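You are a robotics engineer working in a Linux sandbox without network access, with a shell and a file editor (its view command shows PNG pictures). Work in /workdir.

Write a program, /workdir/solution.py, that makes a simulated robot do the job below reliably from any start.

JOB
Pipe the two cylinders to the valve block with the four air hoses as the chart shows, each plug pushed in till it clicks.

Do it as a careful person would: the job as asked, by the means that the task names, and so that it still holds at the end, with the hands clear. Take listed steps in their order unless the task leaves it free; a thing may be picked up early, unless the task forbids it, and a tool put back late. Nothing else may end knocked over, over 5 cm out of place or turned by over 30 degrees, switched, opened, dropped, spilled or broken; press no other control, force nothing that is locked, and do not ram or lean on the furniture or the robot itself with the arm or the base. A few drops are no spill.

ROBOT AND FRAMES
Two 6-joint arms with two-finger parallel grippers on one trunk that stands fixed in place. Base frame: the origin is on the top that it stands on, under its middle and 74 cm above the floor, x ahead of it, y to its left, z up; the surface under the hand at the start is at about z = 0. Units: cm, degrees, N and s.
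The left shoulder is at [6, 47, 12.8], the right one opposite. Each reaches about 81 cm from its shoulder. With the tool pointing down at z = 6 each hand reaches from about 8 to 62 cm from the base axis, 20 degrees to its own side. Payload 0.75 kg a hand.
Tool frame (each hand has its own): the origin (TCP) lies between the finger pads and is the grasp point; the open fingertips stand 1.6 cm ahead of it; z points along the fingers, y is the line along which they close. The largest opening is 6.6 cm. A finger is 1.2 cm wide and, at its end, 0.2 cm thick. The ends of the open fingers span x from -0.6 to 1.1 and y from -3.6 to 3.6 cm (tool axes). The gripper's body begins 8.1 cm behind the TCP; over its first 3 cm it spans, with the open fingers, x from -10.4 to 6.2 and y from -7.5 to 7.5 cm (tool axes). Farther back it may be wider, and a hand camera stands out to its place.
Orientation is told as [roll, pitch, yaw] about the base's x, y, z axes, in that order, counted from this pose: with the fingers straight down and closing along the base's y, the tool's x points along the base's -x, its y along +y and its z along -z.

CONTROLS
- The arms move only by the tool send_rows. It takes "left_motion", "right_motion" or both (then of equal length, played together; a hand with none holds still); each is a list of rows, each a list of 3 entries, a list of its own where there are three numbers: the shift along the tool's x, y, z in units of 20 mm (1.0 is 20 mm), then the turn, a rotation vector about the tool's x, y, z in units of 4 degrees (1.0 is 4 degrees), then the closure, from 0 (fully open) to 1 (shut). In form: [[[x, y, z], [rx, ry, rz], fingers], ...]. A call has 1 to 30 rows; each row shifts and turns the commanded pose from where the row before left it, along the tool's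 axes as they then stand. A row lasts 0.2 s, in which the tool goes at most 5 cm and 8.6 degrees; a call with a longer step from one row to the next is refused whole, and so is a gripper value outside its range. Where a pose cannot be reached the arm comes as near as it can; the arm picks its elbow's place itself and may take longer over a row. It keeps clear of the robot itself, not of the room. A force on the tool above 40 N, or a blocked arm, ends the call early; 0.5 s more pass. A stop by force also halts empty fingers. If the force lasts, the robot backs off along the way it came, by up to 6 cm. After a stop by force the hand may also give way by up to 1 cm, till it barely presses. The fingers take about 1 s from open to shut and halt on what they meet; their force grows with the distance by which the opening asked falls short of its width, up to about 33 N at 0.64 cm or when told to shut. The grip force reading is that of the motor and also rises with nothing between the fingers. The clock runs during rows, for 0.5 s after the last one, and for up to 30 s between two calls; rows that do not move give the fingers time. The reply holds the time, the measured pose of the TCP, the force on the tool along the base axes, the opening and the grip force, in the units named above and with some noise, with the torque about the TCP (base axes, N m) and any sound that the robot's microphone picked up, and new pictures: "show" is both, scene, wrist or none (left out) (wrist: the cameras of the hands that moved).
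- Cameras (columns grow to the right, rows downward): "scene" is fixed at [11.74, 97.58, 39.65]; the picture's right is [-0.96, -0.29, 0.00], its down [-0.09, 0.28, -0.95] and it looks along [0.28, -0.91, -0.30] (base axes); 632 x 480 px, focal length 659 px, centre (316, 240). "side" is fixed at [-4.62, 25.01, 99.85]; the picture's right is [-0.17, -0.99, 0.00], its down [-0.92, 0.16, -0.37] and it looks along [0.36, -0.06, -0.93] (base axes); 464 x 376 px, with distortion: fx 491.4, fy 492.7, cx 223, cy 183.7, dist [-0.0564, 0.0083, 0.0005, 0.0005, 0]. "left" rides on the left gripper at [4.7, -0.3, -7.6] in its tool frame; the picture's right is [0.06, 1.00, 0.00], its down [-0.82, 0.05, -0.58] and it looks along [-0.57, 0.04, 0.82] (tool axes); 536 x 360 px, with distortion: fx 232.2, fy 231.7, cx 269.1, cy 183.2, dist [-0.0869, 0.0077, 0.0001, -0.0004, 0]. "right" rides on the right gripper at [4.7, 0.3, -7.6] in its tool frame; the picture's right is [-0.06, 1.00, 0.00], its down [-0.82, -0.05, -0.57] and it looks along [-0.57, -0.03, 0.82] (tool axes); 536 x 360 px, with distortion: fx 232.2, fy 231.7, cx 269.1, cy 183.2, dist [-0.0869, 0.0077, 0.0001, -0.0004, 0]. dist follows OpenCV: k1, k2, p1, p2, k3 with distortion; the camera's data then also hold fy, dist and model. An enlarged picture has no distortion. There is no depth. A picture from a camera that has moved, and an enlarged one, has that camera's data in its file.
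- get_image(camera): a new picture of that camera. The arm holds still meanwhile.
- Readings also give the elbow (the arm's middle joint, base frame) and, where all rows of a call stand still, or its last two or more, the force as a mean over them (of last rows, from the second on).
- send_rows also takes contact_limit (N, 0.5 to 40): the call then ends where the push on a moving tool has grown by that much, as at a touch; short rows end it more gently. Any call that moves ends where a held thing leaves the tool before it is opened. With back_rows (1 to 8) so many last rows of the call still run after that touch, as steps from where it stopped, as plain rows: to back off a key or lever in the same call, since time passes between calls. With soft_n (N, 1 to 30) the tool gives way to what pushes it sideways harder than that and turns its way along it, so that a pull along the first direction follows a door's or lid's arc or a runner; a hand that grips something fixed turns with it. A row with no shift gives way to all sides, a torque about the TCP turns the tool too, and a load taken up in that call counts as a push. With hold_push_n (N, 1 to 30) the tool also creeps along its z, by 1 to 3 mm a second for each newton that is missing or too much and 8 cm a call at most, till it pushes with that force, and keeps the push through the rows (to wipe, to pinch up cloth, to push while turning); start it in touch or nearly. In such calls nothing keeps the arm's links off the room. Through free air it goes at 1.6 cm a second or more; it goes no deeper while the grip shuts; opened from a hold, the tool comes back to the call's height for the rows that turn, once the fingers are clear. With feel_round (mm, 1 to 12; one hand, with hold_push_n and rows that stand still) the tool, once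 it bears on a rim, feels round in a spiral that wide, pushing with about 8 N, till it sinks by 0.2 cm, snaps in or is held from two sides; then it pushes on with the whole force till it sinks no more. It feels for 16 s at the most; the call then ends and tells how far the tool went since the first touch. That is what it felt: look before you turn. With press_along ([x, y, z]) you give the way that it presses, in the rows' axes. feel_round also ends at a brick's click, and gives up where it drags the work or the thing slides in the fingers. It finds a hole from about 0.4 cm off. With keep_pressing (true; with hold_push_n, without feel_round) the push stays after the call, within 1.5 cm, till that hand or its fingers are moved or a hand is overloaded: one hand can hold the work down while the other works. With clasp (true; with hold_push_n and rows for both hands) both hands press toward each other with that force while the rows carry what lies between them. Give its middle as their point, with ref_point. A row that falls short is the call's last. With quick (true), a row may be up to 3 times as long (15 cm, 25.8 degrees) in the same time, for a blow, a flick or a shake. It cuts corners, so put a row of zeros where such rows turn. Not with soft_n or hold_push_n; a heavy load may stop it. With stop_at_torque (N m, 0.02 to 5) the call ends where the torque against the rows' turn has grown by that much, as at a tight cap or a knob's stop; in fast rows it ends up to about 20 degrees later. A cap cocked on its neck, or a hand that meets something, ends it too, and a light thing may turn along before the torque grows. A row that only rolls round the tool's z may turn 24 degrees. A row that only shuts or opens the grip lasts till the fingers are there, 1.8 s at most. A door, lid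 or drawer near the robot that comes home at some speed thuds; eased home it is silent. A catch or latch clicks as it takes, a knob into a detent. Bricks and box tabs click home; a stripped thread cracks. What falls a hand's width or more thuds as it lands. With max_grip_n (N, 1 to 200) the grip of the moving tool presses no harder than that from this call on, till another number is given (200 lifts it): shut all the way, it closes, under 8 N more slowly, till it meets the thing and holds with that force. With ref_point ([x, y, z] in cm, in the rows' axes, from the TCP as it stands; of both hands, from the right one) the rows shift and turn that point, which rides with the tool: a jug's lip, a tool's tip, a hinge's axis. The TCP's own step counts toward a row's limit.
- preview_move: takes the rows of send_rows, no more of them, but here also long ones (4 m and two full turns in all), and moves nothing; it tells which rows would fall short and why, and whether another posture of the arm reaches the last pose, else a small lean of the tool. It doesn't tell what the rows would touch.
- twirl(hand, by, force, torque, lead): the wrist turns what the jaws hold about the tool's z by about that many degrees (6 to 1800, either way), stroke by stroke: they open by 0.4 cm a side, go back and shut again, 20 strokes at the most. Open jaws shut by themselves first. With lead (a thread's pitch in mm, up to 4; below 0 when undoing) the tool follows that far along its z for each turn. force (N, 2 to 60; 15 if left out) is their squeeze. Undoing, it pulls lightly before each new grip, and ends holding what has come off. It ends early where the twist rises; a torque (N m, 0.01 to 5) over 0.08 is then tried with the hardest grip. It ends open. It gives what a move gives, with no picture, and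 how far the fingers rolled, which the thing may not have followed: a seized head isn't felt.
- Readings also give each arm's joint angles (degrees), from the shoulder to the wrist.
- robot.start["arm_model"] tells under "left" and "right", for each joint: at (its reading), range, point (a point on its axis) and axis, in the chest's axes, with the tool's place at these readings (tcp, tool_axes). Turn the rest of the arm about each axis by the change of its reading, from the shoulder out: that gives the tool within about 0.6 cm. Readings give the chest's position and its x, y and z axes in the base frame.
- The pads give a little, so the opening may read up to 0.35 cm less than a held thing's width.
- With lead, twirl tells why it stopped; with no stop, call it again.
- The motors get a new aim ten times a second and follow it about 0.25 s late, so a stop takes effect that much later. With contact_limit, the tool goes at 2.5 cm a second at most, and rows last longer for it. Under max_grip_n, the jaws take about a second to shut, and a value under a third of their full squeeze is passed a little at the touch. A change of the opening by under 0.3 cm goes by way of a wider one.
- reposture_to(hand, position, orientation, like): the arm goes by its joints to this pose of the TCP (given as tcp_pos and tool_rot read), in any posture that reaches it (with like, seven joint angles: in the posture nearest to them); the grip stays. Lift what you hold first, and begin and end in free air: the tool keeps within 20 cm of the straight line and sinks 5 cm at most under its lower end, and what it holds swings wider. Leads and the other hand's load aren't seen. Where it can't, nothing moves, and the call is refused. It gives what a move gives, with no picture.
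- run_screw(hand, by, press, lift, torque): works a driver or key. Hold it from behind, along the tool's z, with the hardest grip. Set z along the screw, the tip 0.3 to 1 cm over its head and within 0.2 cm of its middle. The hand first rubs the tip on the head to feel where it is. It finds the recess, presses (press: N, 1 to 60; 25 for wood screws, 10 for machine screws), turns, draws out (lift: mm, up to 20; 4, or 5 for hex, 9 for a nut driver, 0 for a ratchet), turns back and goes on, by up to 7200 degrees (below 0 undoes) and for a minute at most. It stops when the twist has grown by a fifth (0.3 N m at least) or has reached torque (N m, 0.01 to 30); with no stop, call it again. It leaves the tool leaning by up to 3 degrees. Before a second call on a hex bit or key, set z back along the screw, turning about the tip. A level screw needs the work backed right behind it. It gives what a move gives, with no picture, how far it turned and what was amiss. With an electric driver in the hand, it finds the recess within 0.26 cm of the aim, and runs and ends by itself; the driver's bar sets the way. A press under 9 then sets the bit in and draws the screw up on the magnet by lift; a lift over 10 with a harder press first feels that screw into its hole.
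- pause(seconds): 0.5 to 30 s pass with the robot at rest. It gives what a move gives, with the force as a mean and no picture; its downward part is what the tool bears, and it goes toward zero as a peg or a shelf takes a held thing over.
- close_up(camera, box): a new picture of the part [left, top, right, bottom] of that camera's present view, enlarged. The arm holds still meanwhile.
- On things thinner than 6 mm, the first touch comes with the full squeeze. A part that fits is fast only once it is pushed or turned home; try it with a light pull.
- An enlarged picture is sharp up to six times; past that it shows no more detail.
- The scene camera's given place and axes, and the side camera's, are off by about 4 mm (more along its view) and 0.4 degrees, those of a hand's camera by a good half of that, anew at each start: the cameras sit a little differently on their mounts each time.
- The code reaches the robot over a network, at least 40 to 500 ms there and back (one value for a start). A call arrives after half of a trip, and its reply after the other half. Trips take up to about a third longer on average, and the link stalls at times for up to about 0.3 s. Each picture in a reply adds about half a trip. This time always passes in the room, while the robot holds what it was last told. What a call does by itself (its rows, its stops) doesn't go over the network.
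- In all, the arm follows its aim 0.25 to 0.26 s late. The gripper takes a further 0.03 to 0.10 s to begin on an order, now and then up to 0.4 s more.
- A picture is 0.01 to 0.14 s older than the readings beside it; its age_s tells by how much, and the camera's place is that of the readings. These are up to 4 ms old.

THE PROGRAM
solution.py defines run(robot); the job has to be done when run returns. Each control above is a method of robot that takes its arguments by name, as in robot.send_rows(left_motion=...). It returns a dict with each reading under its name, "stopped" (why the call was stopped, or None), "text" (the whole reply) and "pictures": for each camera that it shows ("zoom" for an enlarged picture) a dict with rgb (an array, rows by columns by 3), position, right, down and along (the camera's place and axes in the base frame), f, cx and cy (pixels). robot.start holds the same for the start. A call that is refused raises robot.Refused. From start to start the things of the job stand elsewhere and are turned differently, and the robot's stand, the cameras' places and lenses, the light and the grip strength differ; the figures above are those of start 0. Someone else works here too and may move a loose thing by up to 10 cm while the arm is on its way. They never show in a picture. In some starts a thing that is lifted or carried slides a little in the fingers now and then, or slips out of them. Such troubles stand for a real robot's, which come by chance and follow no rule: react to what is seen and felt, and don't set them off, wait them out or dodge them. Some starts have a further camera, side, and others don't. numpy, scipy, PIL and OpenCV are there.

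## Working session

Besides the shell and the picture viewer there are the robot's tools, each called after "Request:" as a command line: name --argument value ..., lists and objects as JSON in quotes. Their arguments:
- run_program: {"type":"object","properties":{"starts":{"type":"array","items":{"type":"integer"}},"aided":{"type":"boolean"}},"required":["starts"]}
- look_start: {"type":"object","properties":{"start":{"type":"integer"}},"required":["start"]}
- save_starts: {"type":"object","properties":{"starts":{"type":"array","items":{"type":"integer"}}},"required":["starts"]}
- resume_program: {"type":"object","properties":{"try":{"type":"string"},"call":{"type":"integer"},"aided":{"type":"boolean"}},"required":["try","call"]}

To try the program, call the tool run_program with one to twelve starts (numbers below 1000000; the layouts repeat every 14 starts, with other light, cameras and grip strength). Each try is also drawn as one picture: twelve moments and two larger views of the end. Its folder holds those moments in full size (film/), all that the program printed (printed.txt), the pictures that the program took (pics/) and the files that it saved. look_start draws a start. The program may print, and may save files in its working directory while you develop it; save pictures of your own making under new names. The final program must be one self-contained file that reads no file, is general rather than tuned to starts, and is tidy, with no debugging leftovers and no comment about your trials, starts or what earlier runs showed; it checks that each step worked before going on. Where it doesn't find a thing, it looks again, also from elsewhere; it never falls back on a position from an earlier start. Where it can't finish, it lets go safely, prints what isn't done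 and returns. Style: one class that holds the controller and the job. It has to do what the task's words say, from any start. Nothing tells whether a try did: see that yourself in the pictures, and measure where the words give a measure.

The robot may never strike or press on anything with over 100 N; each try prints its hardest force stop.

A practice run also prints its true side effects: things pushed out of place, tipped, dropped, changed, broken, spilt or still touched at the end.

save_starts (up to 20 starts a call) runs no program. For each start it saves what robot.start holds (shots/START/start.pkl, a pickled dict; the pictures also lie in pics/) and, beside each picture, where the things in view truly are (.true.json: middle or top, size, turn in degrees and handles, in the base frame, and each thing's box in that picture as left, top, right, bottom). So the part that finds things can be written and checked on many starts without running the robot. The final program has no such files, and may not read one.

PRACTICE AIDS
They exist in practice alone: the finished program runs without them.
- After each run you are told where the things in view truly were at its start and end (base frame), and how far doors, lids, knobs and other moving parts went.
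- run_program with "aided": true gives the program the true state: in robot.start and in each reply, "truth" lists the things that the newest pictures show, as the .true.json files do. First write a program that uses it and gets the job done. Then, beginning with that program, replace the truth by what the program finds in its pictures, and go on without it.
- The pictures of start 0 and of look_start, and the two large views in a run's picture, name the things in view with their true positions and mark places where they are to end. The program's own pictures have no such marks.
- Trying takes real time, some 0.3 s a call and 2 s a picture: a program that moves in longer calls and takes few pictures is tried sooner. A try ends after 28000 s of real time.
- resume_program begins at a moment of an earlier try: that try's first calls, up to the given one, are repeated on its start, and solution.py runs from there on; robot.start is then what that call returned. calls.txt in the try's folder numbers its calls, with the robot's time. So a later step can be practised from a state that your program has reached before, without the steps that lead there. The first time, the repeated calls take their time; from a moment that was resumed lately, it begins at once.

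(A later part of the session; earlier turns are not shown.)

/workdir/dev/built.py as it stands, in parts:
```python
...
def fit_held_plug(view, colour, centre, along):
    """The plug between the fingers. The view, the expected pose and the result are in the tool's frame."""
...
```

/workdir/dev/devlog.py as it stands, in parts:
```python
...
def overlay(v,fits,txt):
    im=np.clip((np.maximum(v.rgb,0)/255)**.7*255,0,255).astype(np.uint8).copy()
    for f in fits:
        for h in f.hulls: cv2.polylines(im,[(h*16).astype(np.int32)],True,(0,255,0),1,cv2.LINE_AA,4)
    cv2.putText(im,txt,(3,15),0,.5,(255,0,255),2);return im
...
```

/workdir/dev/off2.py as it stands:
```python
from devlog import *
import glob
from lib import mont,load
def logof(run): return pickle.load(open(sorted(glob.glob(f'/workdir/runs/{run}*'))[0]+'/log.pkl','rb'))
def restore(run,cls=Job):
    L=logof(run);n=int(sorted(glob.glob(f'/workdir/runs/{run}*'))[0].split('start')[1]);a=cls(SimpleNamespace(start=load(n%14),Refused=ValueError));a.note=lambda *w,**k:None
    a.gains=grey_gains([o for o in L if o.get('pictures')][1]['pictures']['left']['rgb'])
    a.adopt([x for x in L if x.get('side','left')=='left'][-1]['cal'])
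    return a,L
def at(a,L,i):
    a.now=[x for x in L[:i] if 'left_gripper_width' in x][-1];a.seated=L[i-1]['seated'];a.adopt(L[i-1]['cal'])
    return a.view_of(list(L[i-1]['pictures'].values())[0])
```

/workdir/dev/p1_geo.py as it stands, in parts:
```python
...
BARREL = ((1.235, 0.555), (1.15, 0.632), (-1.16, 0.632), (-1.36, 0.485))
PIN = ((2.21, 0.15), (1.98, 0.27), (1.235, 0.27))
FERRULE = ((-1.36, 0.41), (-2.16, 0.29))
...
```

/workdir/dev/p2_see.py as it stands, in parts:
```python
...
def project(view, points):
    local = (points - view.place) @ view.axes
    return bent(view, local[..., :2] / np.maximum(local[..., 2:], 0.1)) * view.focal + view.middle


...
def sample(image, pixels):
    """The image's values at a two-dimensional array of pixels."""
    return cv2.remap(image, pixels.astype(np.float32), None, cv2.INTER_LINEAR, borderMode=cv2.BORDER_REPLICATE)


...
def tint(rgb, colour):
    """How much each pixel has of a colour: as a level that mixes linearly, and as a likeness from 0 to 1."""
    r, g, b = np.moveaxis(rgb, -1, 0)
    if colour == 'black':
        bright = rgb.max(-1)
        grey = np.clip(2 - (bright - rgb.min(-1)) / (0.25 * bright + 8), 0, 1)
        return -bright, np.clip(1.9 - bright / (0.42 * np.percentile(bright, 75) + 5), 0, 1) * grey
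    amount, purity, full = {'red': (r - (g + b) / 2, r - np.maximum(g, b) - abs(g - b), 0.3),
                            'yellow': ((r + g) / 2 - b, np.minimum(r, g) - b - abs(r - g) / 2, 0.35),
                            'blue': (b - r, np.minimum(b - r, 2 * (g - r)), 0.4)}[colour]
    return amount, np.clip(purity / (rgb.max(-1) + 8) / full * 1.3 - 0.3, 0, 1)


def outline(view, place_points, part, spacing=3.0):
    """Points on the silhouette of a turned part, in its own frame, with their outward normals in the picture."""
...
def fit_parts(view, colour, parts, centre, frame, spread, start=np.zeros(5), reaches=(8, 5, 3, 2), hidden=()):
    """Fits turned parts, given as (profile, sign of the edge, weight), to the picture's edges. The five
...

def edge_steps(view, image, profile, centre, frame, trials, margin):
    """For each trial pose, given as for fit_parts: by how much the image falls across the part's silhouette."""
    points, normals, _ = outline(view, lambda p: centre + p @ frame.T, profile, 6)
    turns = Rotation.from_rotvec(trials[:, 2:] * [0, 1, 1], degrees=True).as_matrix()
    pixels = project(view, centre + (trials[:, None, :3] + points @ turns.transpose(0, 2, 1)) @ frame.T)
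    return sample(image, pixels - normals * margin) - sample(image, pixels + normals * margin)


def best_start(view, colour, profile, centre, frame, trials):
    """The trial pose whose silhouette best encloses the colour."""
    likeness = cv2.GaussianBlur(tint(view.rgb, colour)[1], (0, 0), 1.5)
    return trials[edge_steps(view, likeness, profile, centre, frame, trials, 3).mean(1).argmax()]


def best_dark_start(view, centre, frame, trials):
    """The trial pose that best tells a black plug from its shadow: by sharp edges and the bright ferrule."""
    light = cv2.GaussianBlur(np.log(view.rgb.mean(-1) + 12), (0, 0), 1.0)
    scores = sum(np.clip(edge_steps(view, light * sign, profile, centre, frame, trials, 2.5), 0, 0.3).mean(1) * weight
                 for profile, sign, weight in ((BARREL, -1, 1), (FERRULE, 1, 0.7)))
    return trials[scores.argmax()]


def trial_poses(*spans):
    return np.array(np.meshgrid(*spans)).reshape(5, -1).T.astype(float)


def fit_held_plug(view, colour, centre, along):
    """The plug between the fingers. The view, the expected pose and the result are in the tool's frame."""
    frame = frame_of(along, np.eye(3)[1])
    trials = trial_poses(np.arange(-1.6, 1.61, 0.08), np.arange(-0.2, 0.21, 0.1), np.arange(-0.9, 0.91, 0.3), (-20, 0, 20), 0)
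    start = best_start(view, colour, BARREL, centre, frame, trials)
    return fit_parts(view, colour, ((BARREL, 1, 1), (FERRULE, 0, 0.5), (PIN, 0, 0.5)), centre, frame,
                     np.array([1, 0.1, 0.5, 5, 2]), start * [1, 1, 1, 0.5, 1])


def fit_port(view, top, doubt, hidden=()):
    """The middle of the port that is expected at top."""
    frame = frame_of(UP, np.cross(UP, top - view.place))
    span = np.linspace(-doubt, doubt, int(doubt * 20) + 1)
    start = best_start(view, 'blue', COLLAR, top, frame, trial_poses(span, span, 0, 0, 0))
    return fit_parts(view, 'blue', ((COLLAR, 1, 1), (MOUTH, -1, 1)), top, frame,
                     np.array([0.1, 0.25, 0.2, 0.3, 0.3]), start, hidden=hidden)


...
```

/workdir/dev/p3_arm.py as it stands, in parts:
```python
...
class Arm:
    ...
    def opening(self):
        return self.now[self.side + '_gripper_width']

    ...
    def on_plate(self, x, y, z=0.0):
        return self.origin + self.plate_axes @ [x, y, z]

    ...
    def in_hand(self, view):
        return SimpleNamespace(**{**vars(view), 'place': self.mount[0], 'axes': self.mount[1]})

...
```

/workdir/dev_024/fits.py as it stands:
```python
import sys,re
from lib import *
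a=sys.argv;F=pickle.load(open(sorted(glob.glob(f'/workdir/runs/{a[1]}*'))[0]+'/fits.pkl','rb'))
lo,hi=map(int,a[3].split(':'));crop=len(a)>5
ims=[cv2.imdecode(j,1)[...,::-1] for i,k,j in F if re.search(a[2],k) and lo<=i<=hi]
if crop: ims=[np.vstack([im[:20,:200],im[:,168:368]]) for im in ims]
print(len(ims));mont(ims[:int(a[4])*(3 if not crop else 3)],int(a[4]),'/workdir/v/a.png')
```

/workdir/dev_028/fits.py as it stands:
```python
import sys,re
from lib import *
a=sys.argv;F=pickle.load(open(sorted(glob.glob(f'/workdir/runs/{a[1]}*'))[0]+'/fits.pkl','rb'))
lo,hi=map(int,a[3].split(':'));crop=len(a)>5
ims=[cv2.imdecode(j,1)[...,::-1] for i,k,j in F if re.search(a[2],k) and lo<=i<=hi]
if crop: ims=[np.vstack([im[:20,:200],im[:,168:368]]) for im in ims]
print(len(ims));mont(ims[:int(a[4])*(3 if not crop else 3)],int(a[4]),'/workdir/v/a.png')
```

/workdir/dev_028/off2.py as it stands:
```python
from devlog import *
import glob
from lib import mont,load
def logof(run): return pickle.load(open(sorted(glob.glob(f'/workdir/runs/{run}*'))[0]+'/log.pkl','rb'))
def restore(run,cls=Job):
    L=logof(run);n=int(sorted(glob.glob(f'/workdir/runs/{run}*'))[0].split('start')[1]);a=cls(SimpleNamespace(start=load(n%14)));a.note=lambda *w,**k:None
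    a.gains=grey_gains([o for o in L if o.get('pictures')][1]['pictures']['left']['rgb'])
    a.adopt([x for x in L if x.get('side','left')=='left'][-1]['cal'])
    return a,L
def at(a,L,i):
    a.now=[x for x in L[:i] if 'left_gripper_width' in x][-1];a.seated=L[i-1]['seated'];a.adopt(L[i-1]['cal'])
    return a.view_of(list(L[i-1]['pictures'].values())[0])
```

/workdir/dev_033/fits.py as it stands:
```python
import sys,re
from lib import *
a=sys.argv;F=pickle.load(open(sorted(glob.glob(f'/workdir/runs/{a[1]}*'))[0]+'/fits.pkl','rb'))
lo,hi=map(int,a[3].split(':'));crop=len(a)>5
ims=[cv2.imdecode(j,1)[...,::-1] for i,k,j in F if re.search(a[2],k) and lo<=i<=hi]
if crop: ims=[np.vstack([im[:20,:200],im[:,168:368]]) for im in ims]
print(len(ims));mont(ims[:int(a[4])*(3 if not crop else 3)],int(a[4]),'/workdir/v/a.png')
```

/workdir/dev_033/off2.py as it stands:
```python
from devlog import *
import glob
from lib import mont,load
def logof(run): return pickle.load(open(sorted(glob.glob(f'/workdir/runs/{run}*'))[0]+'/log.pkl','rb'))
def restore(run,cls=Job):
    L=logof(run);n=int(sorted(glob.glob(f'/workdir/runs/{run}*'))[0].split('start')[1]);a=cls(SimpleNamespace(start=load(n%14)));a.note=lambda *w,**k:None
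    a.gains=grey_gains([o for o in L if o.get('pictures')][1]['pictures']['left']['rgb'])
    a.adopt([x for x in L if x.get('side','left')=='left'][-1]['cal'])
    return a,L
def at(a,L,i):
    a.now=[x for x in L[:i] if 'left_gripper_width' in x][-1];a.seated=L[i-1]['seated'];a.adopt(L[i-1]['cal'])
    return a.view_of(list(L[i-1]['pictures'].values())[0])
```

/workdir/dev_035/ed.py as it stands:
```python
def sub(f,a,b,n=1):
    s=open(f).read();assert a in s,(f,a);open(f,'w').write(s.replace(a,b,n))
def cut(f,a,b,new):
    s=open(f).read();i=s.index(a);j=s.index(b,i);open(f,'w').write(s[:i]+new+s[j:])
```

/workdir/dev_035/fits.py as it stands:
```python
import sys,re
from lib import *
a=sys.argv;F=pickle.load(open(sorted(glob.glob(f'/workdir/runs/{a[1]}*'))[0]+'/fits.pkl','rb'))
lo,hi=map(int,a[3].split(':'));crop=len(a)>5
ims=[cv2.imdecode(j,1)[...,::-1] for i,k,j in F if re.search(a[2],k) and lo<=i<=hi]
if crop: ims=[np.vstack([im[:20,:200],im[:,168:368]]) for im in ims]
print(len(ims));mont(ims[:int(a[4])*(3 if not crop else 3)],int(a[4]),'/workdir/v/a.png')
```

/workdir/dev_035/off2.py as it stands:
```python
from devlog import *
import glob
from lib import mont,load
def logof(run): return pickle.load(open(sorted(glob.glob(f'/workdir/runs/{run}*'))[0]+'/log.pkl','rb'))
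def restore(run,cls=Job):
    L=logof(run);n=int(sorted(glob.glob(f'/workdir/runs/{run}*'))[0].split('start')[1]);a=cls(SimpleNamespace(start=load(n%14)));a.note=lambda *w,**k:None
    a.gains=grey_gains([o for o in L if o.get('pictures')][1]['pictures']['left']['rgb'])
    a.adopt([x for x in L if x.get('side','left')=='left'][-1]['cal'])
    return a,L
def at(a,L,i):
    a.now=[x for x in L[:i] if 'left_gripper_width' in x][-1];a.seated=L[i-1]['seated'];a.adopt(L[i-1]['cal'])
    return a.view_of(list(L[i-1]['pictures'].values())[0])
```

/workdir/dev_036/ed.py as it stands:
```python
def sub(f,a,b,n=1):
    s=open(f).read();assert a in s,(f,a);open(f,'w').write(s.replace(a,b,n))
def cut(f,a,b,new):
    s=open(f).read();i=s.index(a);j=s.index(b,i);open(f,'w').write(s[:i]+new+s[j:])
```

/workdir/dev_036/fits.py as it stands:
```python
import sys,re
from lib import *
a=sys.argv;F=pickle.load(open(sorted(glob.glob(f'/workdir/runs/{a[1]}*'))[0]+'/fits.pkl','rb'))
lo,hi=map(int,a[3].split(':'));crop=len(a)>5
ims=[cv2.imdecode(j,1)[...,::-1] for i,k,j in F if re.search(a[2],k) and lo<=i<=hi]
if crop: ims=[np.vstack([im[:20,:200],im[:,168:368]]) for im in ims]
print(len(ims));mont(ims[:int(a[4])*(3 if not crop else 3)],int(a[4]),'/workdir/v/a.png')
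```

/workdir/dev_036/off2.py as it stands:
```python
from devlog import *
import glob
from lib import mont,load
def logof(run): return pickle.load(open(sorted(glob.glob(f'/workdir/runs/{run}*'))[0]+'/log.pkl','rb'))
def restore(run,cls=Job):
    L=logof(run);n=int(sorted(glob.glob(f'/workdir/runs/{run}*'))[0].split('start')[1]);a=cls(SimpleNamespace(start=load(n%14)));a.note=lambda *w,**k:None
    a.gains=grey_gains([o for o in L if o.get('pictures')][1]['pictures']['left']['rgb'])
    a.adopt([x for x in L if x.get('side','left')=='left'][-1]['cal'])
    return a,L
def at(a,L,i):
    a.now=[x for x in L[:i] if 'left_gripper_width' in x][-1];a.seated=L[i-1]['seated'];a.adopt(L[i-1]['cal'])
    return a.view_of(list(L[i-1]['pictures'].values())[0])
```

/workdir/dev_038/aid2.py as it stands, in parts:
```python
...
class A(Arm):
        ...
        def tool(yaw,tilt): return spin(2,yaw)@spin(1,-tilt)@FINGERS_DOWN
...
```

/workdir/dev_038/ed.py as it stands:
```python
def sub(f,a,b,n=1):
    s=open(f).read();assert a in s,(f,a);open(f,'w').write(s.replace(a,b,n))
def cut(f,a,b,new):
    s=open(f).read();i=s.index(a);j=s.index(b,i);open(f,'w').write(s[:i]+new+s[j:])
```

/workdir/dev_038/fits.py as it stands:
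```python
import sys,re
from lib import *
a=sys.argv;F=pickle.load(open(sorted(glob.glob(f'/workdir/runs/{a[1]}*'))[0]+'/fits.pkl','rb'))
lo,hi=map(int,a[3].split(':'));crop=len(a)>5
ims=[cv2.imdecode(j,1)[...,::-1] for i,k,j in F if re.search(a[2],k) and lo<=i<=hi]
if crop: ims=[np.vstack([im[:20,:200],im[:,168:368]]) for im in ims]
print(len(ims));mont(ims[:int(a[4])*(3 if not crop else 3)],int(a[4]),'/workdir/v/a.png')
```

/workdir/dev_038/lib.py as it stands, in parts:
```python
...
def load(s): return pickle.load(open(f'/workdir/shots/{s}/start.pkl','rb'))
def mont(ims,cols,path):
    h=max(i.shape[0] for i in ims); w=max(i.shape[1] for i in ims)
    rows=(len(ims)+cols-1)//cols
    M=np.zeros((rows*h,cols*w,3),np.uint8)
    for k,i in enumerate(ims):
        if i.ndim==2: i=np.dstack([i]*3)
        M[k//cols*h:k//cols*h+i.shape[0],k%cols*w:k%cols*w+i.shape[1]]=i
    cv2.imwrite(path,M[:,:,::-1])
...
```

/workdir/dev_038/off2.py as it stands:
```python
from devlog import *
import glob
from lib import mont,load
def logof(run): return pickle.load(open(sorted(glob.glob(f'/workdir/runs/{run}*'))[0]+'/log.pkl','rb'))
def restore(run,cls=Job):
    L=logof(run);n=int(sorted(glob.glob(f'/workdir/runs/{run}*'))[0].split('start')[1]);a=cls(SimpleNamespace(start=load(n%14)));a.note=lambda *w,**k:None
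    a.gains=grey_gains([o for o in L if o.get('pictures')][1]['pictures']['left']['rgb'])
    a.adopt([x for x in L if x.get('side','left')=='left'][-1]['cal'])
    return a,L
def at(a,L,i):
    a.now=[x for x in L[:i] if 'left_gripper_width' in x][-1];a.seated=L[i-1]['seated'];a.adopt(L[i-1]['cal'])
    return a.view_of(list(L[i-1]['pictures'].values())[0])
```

View /workdir/v/a.png

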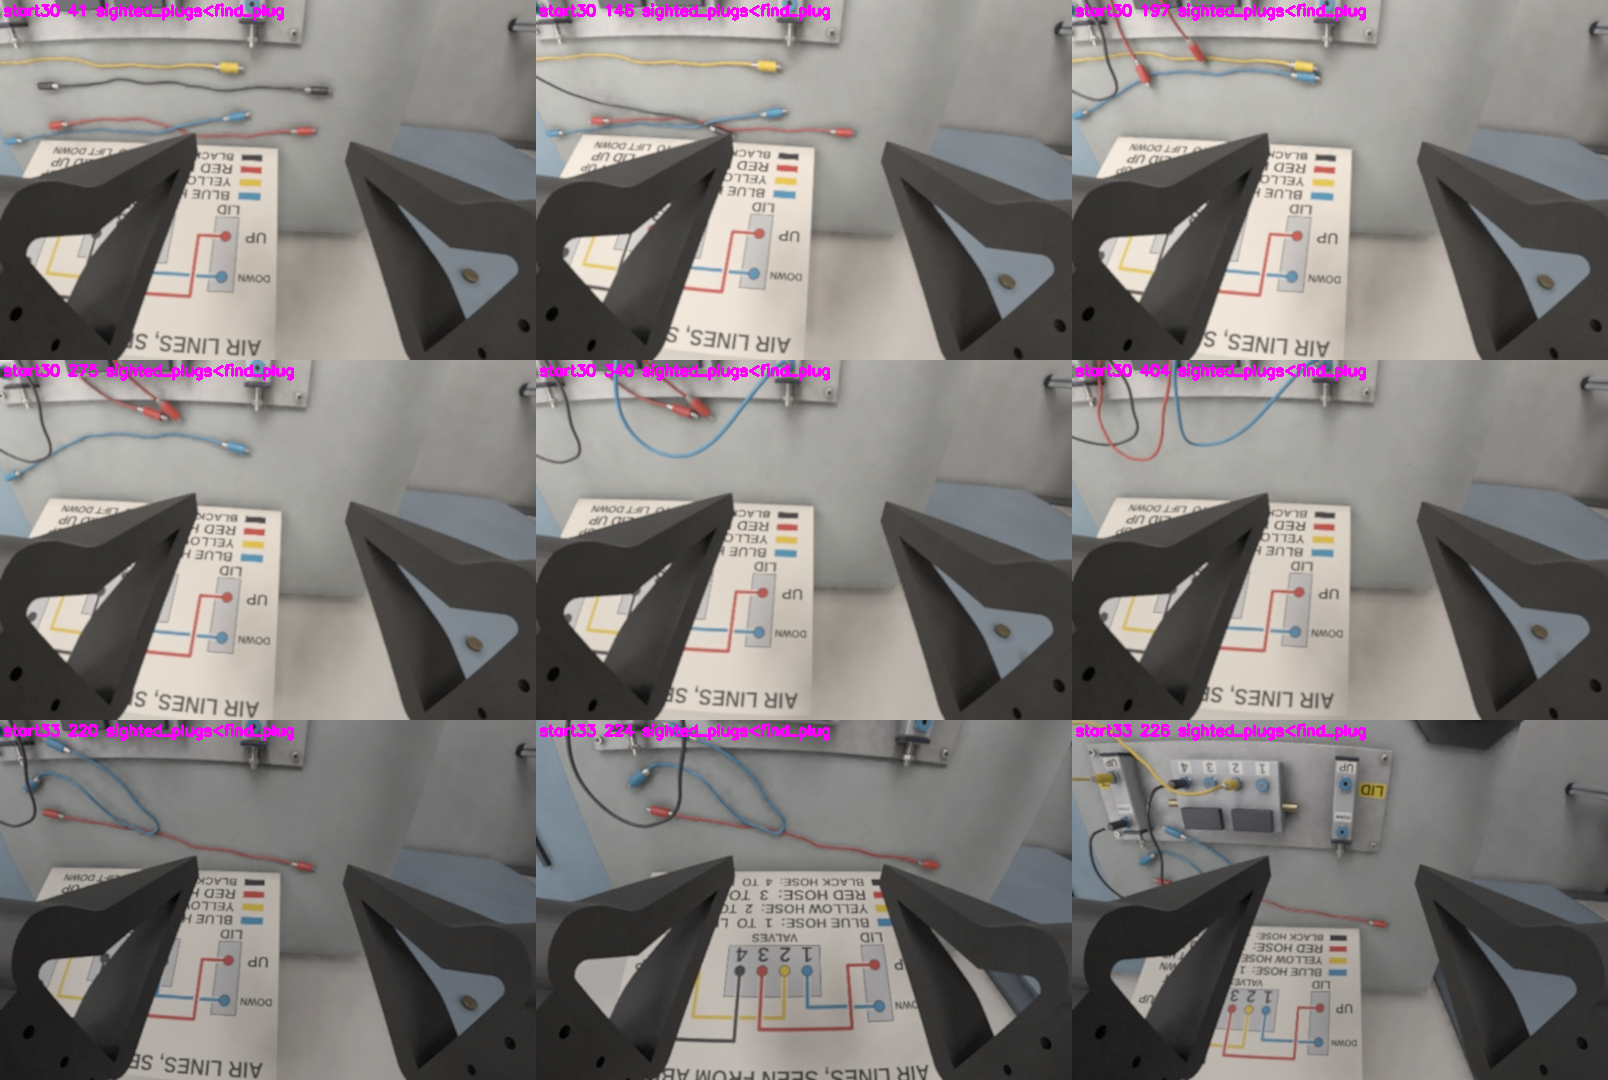

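```bash
cd /workdir/runs; f(){ awk -v a=$2 -v b=$3 '/^[0-9]+ /{n=$1} n>=a&&n<=b' $1/trace.txt | cut -c1-150; }; f 040_start30 146 180 | grep -v "sighted_plugs<find_plug [0-9]\|creep\|set_down"; cd ../dev; python fits.py 040_start30 . 146:185 4
```

```text
146 PIC sighted_plugs<find_plug ('yellow', array([13. , 13.4,  0.6]), 90)  
148 PIC sighted_plugs<find_plug ('red', array([22.1, 25.5,  0.7]), 90)  
    > plug 0.66 [23.76  5.57  0.65] 72 0 False
    > plug 0.64 [ 4.62 60.63  0.65] 48 0 False
150 PIC sighted_plugs<find_plug ('black', array([23.5,  5.8,  0.8]), 85)  
    > plug 1.04 [23.94  5.96  0.65] 56 0 1.0
151 close_in<find_plug 234.1 [23.41  5.56  8.44] F [-3.4, 3.4, 0.5] w 6.61   
152 PIC close_in<find_plug ('black', array([23.5,  5.8,  0.8]), 85)  
    > near 0.88 [51.67 20.17  0.65] [0.31 0.95 0.  ]
153 PIC measure_lying<close_in ('black', array([23.5,  5.8,  0.8]), 85)  
    > lying [51.04 20.33  0.77] [ 0.36  0.93 -0.  ] 0.42 clutter [0.14 0.   0.31]
154 close_in<find_plug 237.2 [24.06  4.8   8.83] F [-4.7, 6.2, 0.0] w 6.61   
155 PIC close_in<find_plug ('black', array([23.5,  5.8,  0.8]), 85)  
    > near 0.9 [51.47 20.37  0.65] [0.44 0.9  0.  ]
156 PIC measure_lying<close_in ('black', array([23.5,  5.8,  0.8]), 85)  
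    > lying [51.04 20.38  0.7 ] [ 0.33  0.94 -0.  ] 0.43 clutter [0.12 0.   0.29]
157 part_hoses<close_in 240.2 [22.47  2.4   4.05] F [-6.4, 6.1, -0.5] w 0.67   
    > down [ 0.15 -0.12  0.46]
162 part_hoses<close_in 246.1 [22.65  2.29  2.44] F [-1.2, 1.7, 3.1] w 4.34   
163 part_hoses<close_in 247.2 [22.11  2.21  4.29] F [3.1, -3.3, -2.8] w 4.36   
164 close_in<find_plug 248.5 [23.61  5.29  8.88] F [6.4, -6.0, -1.0] w 6.55   
165 PIC close_in<find_plug ('black', array([22. ,  6.5,  0.7]), 86)  
    > near 0.95 [49.9  21.2   0.65] [0.31 0.95 0.  ]
166 PIC measure_lying<close_in ('black', array([22. ,  6.5,  0.7]), 86)  
    > lying [49.52 21.08  0.76] [ 0.22  0.98 -0.  ] 0.26 clutter [0.16 0.04 0.11]
    > grasp 0.0 0 60
167 take<connect 251.4 [22.05  5.55  4.61] F [-0.2, 0.9, 1.0] w 1.99   
168 PIC measure_lying<take ('black', array([22. ,  6.5,  0.7]), 86)  
    > lying [49.54 21.1   0.74] [ 0.24  0.97 -0.  ] 0.43 clutter [0.1  0.01 0.11]
    > down [-0.08  0.01 -0.18]
173 take<connect 256.0 [21.8   5.77  1.58] F [-2.4, 1.2, 3.6] w 1.18   
174 take<connect 257.2 [21.47  5.87  7.59] F [1.6, -0.6, -2.2] w 1.18   
175 PIC check_hold<take ('black', array([21.5,  6.6,  6.7]), 87)  
    > held [ 0.07  0.02 -0.11] 53.4 0.1 0.45 sh [-0.13  0.01]
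    > entry 4 (0.551988317633526, -25)
    > entry 4 (0.551988317633526, -25)
176 insert<connect 263.8 [-2.41 -3.86 17.  ] F [0.7, -0.9, 2.8] w 1.18   
177 PIC check_hold<insert ('black', array([-1.8, -4.1, 16.2]), 4)  
    > held [ 0.15  0.01 -0.28] 57.8 0.3 0.36 sh [-0.31  0.  ]
    > entry 4 (0.7118142195708985, -25)
178 insert<connect 265.7 [-0.76 -5.22  9.32] F [-0.2, -0.7, 2.0] w 1.18   
179 PIC sight_port<insert ('black', array([-0.1, -5.5,  8.5]), 1)  
    > held [ 0.13  0.01 -0.24] 58.6 0.2 0.49 sh [-0.27  0.  ]
    > port [ 0.    0.04 -0.02] 0.67 tip [-0.13 -0.17  1.77] tilt [ -0.95  -0.14 -56.99]
10
```

View /workdir/v/a.png

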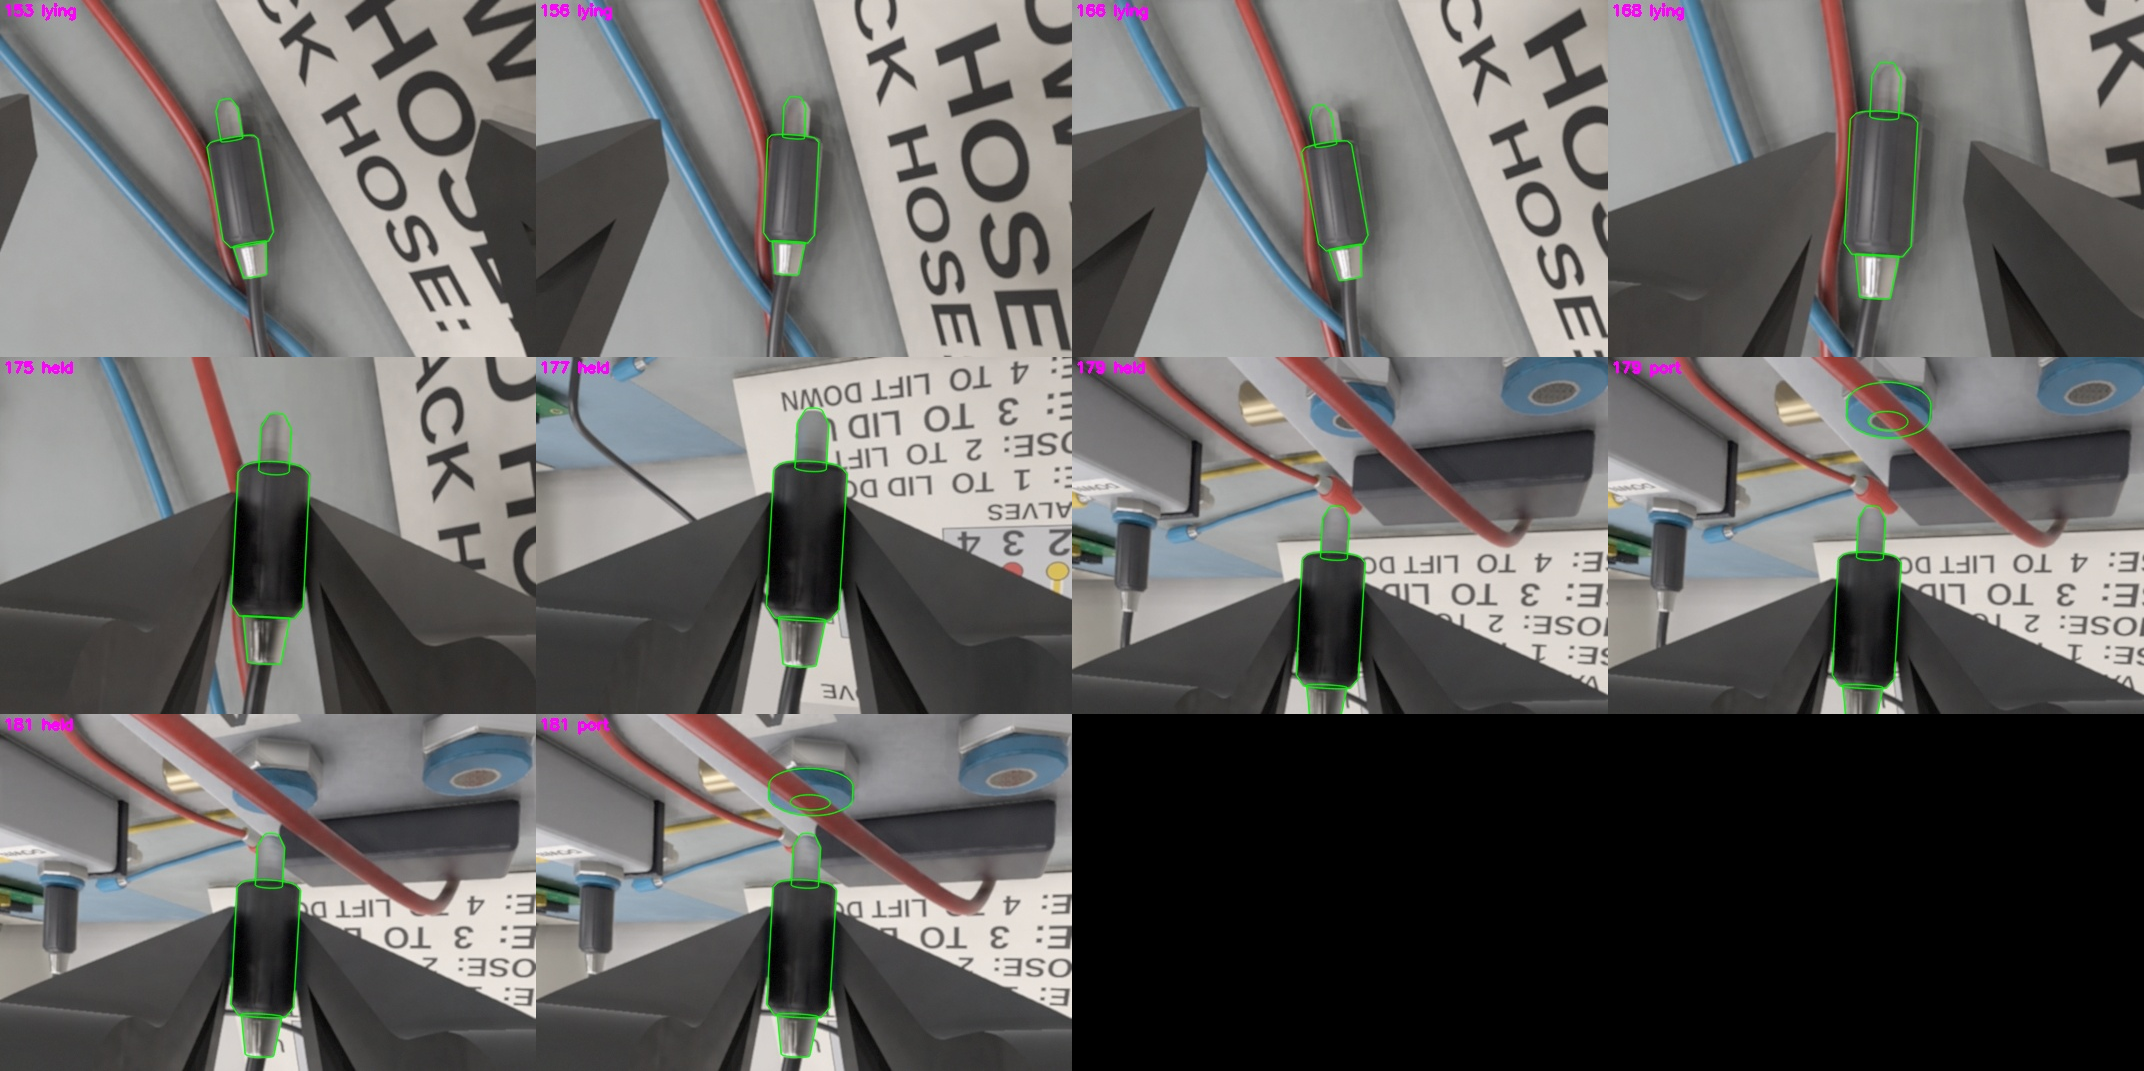

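```bash
cd /workdir/dev; ls ../runs | cut -c1-3 | uniq -c | tail -12 | xargs; df -h /workdir | tail -1; nproc; cat > held_collect.py <<'EOF'
from off2 import *
import os
D=[]
ROW={1:18.3,6:18.3,12:18.3,2:28.3,7:28.3,9:28.3,10:28.3}
for run in sorted(glob.glob('/workdir/runs/03[6-9]*')+glob.glob('/workdir/runs/040*')):
    name=os.path.basename(run)
    if not os.path.exists(run+'/log.pkl'): continue
    try: a,L=restore(name)
    except Exception as e: print(name,e);continue
    row=ROW.get(int(name.split('start')[1])%14,23.3);k=0
    for i,o in enumerate(L,1):
        if not o.get('pictures') or not o['tag'].startswith(('check_hold','sight_port')) or i>700: continue
        v=at(a,L,i)
        if not .95<a.opening()<1.4: continue
        P=v.tool[0]+v.tool[1]@HELD_CENTRE
        T=[(t['name'].split()[0],a.on_plate(*(np.array(t['centre'])-[row,15,0]))) for t in o['truth'] if t['name'].endswith('hose plug')]
        if not T: continue
        c,p=min(T,key=lambda t:np.linalg.norm(t[1]-P))
        if np.linalg.norm(p-P)>2: continue
        h=a.in_hand(v);h.rgb=np.clip(h.rgb,0,255).astype(np.uint8)
        D.append(dict(run=name,i=i,tag=o['tag'],colour=c,view=h,true=(p-v.tool[0])@v.tool[1]));k+=1
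    print(name,k,end='; ')
pickle.dump(D,open('/workdir/held.pkl','wb'));print(len(D),Counter(d['colour'] for d in D))
EOF
time python held_collect.py
```

```text
6 029 5 030 4 031 4 032 4 033 5 034 5 035 7 036 7 037 2 038 9 039 8 040
/dev/vda        252G   11G   71G  13% /
2
036_start14 32; 036_start15 28; 036_start16 32; 036_start17 32; 036_start18 28; 036_start19 0; 036_start20 24; 037_start15 42; 037_start18 33; 037_start20 42; 037_start21 38; 037_start22 42; 037_start23 29; 037_start26 11; 038_start0 8; 038_start5 8; 039_start21 37; 039_start23 32; 039_start24 36; 039_start25 52; 039_start26 32; 039_start27 42; 039_start28 57; 039_start32 32; 039_start33 27; 040_start25 33; 040_start28 51; 040_start29 48; 040_start30 30; 040_start31 32; 040_start33 31; 040_start34 42; 040_start36 42; 1085 Counter({'black': 291, 'yellow': 275, 'red': 272, 'blue': 247})
real	0m16.596s
user	0m11.310s
sys	0m4.784s
```

```bash
cd /workdir/dev; cat > held_test.py <<'EOF'
from off2 import *
import sys,p2_see
D=pickle.load(open('/workdir/held.pkl','rb'))
cols=sys.argv[1].split(',');bad=[];E=[];S=[]
for d in D:
    if d['colour'] not in cols: continue
    v=SimpleNamespace(**vars(d['view']));v.rgb=v.rgb.astype(np.float32)
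    f=fit_held_plug(v,d['colour'],HELD_CENTRE,HELD_ALONG)
    e=f.centre-d['true'];E.append(e);S.append(f.support);d['f']=f;d['v']=v;d['e']=e
E=np.array(E);m=np.median(E,0);n=np.linalg.norm(E-m,axis=1)
print(len(E),'median',m,'pct',np.percentile(n,[50,75,90,95,99]),'>0.5:',(n>.5).sum(),'support',np.percentile(S,[1,5,25,50]))
sel=sorted((d for d in D if 'f' in d),key=lambda d:-np.linalg.norm(d['e']-m))[:16]
ims=[overlay(d['v'],[d['f']],'')[:,118:418].copy() for d in sel]
for im,d in zip(ims,sel): cv2.putText(im,f"{d['run'][:3]}s{d['run'][9:]} {d['i']} e{np.linalg.norm(d['e']-m):.2f} s{d['f'].support:.2f}",(3,15),0,.5,(255,0,255),2)
mont(ims,8,'/workdir/v/a.png')
EOF
python held_test.py red,blue,yellow; python held_test.py black
```

```text
794 median [0.02 0.05 0.01] pct [0.1  0.15 0.21 0.24 0.38] >0.5: 5 support [0.33 0.44 0.56 0.6 ]
291 median [0.03 0.04 0.01] pct [0.1  0.14 0.21 0.94 1.79] >0.5: 16 support [0.15 0.32 0.45 0.48]
```

View /workdir/v/a.png

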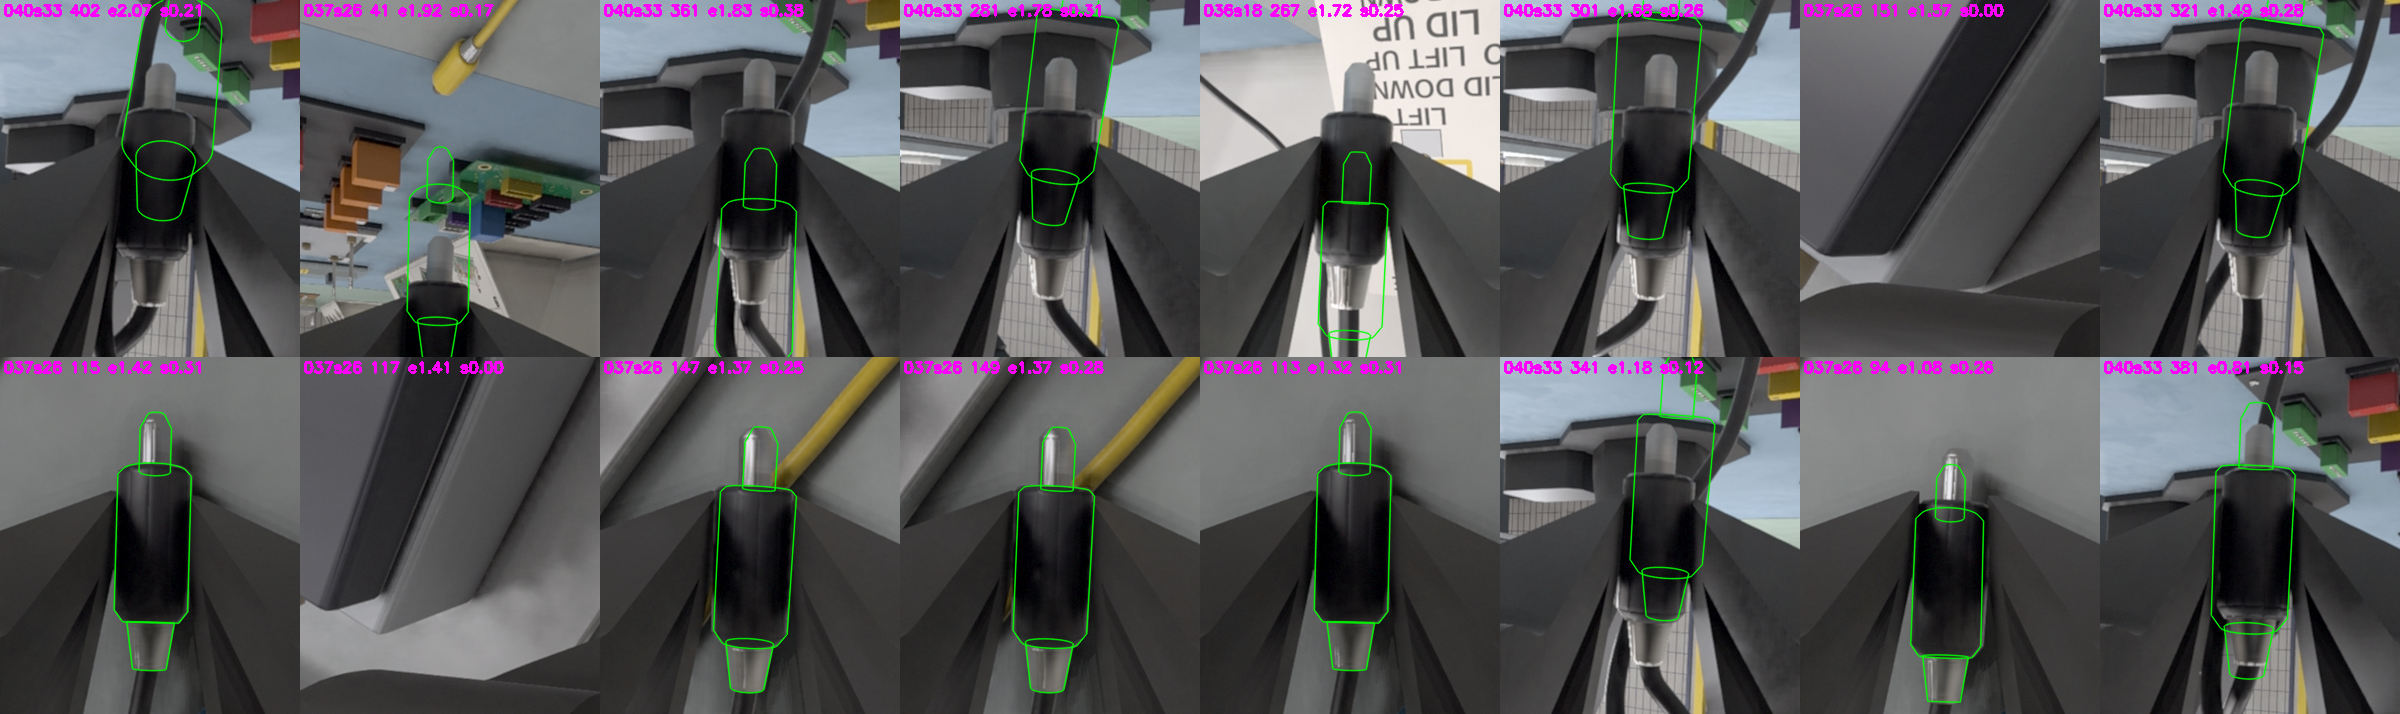

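```bash
cd /workdir/dev; cat > /tmp/e2.py <<'EOF'
from ed import *
cut('p2_see.py','def best_dark_start','def trial_poses','''def best_dark_start(view, centre, frame, trials, pin=0):
    """The trial pose that best tells a black plug from dark things round it: by sharp edges and its bright metal."""
    light = cv2.GaussianBlur(np.log(view.rgb.mean(-1) + 12), (0, 0), 1.0)
    scores = sum(np.clip(edge_steps(view, light * sign, profile, centre, frame, trials, 2.5), 0, 0.3).mean(1) * weight
                 for profile, sign, weight in ((BARREL, -1, 1), (FERRULE, 1, 0.7), (PIN, 1, pin)) if weight)
    return trials[scores.argmax()]


''')
sub('p2_see.py',"    start = best_start(view, colour, BARREL, centre, frame, trials)\n    return fit_parts(view, colour, ((BARREL, 1, 1), (FERRULE, 0, 0.5), (PIN, 0, 0.5)), centre, frame,\n                     np.array([1, 0.1, 0.5, 5, 2]), start * [1, 1, 1, 0.5, 1])",
"""    if colour == 'black':
        start, reaches = best_dark_start(view, centre, frame, trials, 0.5), (5, 3, 2)
    else:
        start, reaches = best_start(view, colour, BARREL, centre, frame, trials), (8, 5, 3, 2)
    return fit_parts(view, colour, ((BARREL, 1, 1), (FERRULE, 0, 0.5), (PIN, 0, 0.5)), centre, frame,
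                     np.array([1, 0.1, 0.5, 5, 2]), start * [1, 1, 1, 0.5, 1], reaches)""")
sub('held_test.py',"    if d['colour'] not in cols: continue","    if d['colour'] not in cols or d['run']=='037_start26': continue")
EOF
PYTHONPATH=. python /tmp/e2.py; time python held_test.py black
```

```text
280 median [0.02 0.05 0.03] pct [0.11 0.18 0.4  0.58 0.91] >0.5: 20 support [0.1  0.18 0.4  0.47]
real	0m58.021s
user	0m54.240s
sys	0m5.950s
```

View /workdir/v/a.png

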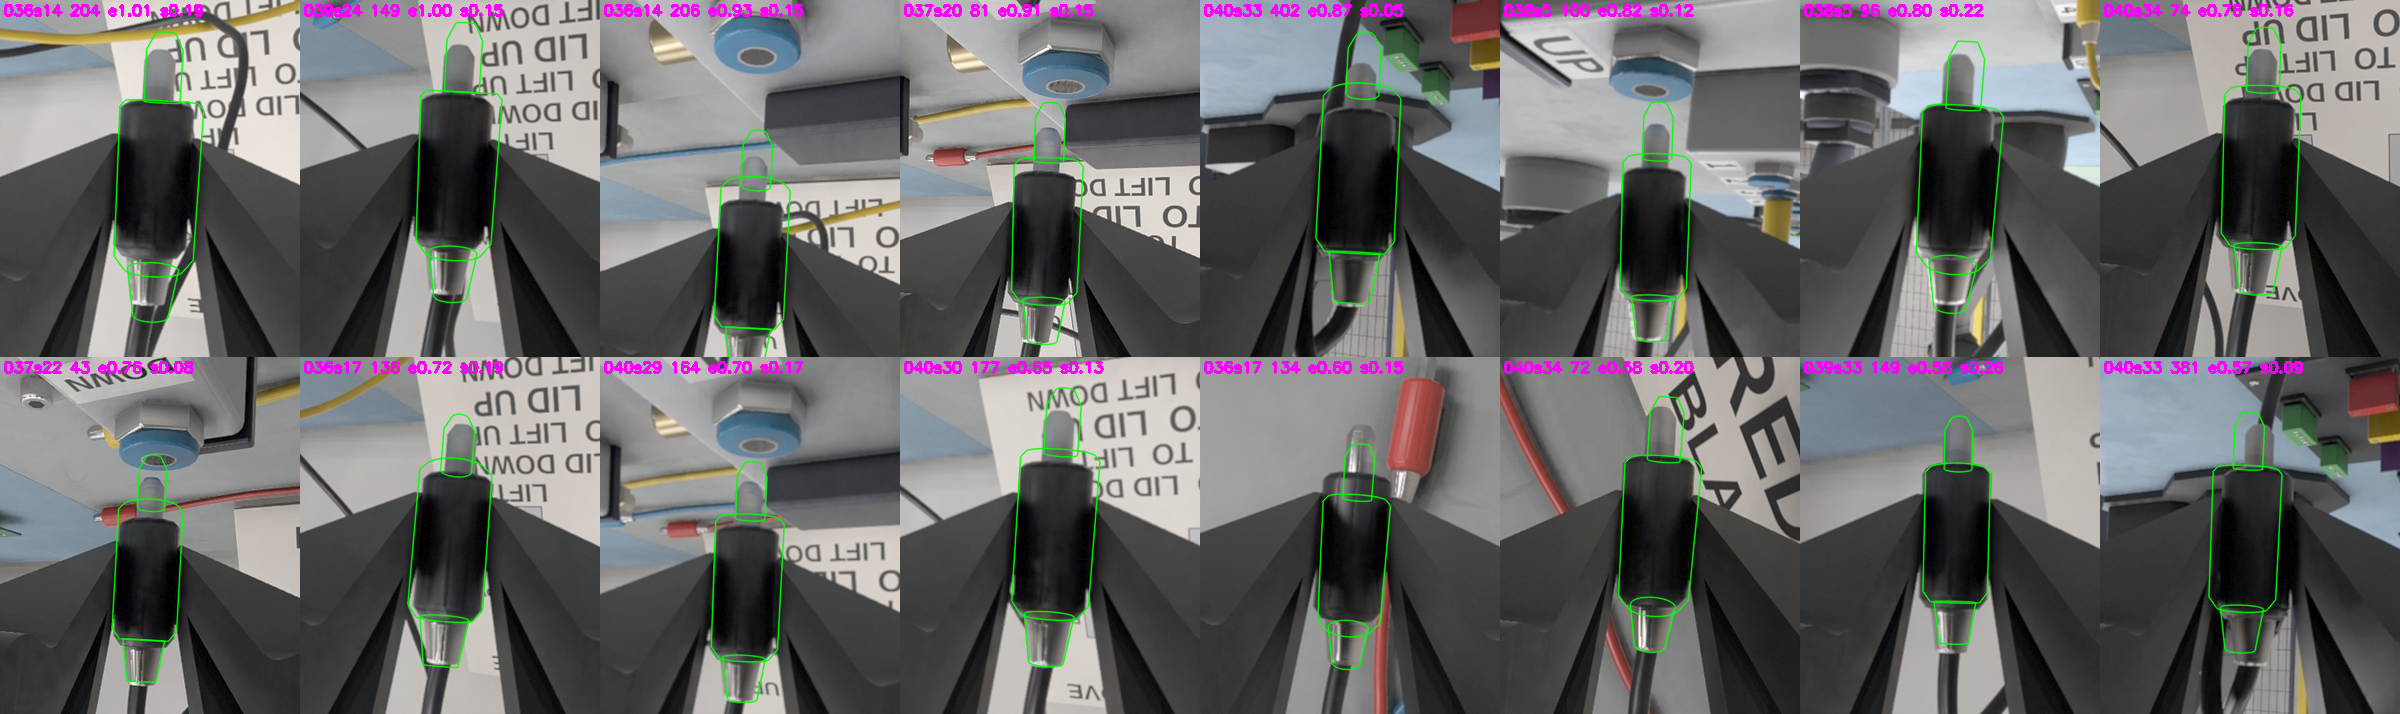

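```bash
cd /workdir/dev; cp ../dev_038/p2_see.py /tmp/p2_old.py; cat > /tmp/e3.py <<'EOF'
from ed import *
cut('p2_see.py','def edge_steps','def trial_poses','''def edge_sides(view, image, profile, centre, frame, trials, margin):
    """For each trial pose, given as for fit_parts: the image just inside and just outside the part's silhouette."""
    points, normals, _ = outline(view, lambda p: centre + p @ frame.T, profile, 6)
    turns = Rotation.from_rotvec(trials[:, 2:] * [0, 1, 1], degrees=True).as_matrix()
    pixels = project(view, centre + (trials[:, None, :3] + points @ turns.transpose(0, 2, 1)) @ frame.T)
    return sample(image, pixels - normals * margin), sample(image, pixels + normals * margin)


def best_start(view, colour, profile, centre, frame, trials, bare=()):
    """The trial pose whose silhouette best encloses the colour, while the bare parts do not show it."""
    likeness = cv2.GaussianBlur(tint(view.rgb, colour)[1], (0, 0), 1.5)
    scores = np.subtract(*edge_sides(view, likeness, profile, centre, frame, trials, 3)).mean(1)
    for part in bare:
        scores -= W * edge_sides(view, likeness, part, centre, frame, trials, 6)[0].mean(1)
    return trials[scores.argmax()]


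def best_dark_start(view, centre, frame, trials):
    """The trial pose that best tells a black plug from its shadow: by sharp edges and the bright ferrule."""
    light = cv2.GaussianBlur(np.log(view.rgb.mean(-1) + 12), (0, 0), 1.0)
    scores = 0
    for profile, sign, weight in ((BARREL, -1, 1), (FERRULE, 1, 0.7)):
        steps = np.subtract(*edge_sides(view, light * sign, profile, centre, frame, trials, 2.5))
        scores = scores + weight * np.clip(steps, 0, 0.3).mean(1)
    return trials[scores.argmax()]


import os
W=float(os.environ.get('W',0.2))
''')
cut('p2_see.py',"    if colour == 'black':\n        start, reaches","def fit_port","""    start = best_start(view, colour, BARREL, centre, frame, trials, (FERRULE, PIN))
    return fit_parts(view, colour, ((BARREL, 1, 1), (FERRULE, 0, 0.5), (PIN, 0, 0.5)), centre, frame,
                     np.array([1, 0.1, 0.5, 5, 2]), start * [1, 1, 1, 0.5, 1])


""")
EOF
PYTHONPATH=. python /tmp/e3.py; (W=0.1 python held_test.py black &  W=0.4 python held_test.py black; wait) ; W=0.2 python held_test.py black
```

```text
280 median [ 0.04  0.04 -0.  ] pct [0.11 0.18 0.61 0.81 1.52] >0.5: 36 support [0.08 0.15 0.42 0.47]
280 median [0.03 0.04 0.01] pct [0.1  0.14 0.18 0.24 1.54] >0.5: 8 support [0.21 0.37 0.45 0.48]
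280 median [0.03 0.04 0.01] pct [0.1  0.14 0.2  0.25 1.42] >0.5: 10 support [0.15 0.36 0.45 0.48]
```

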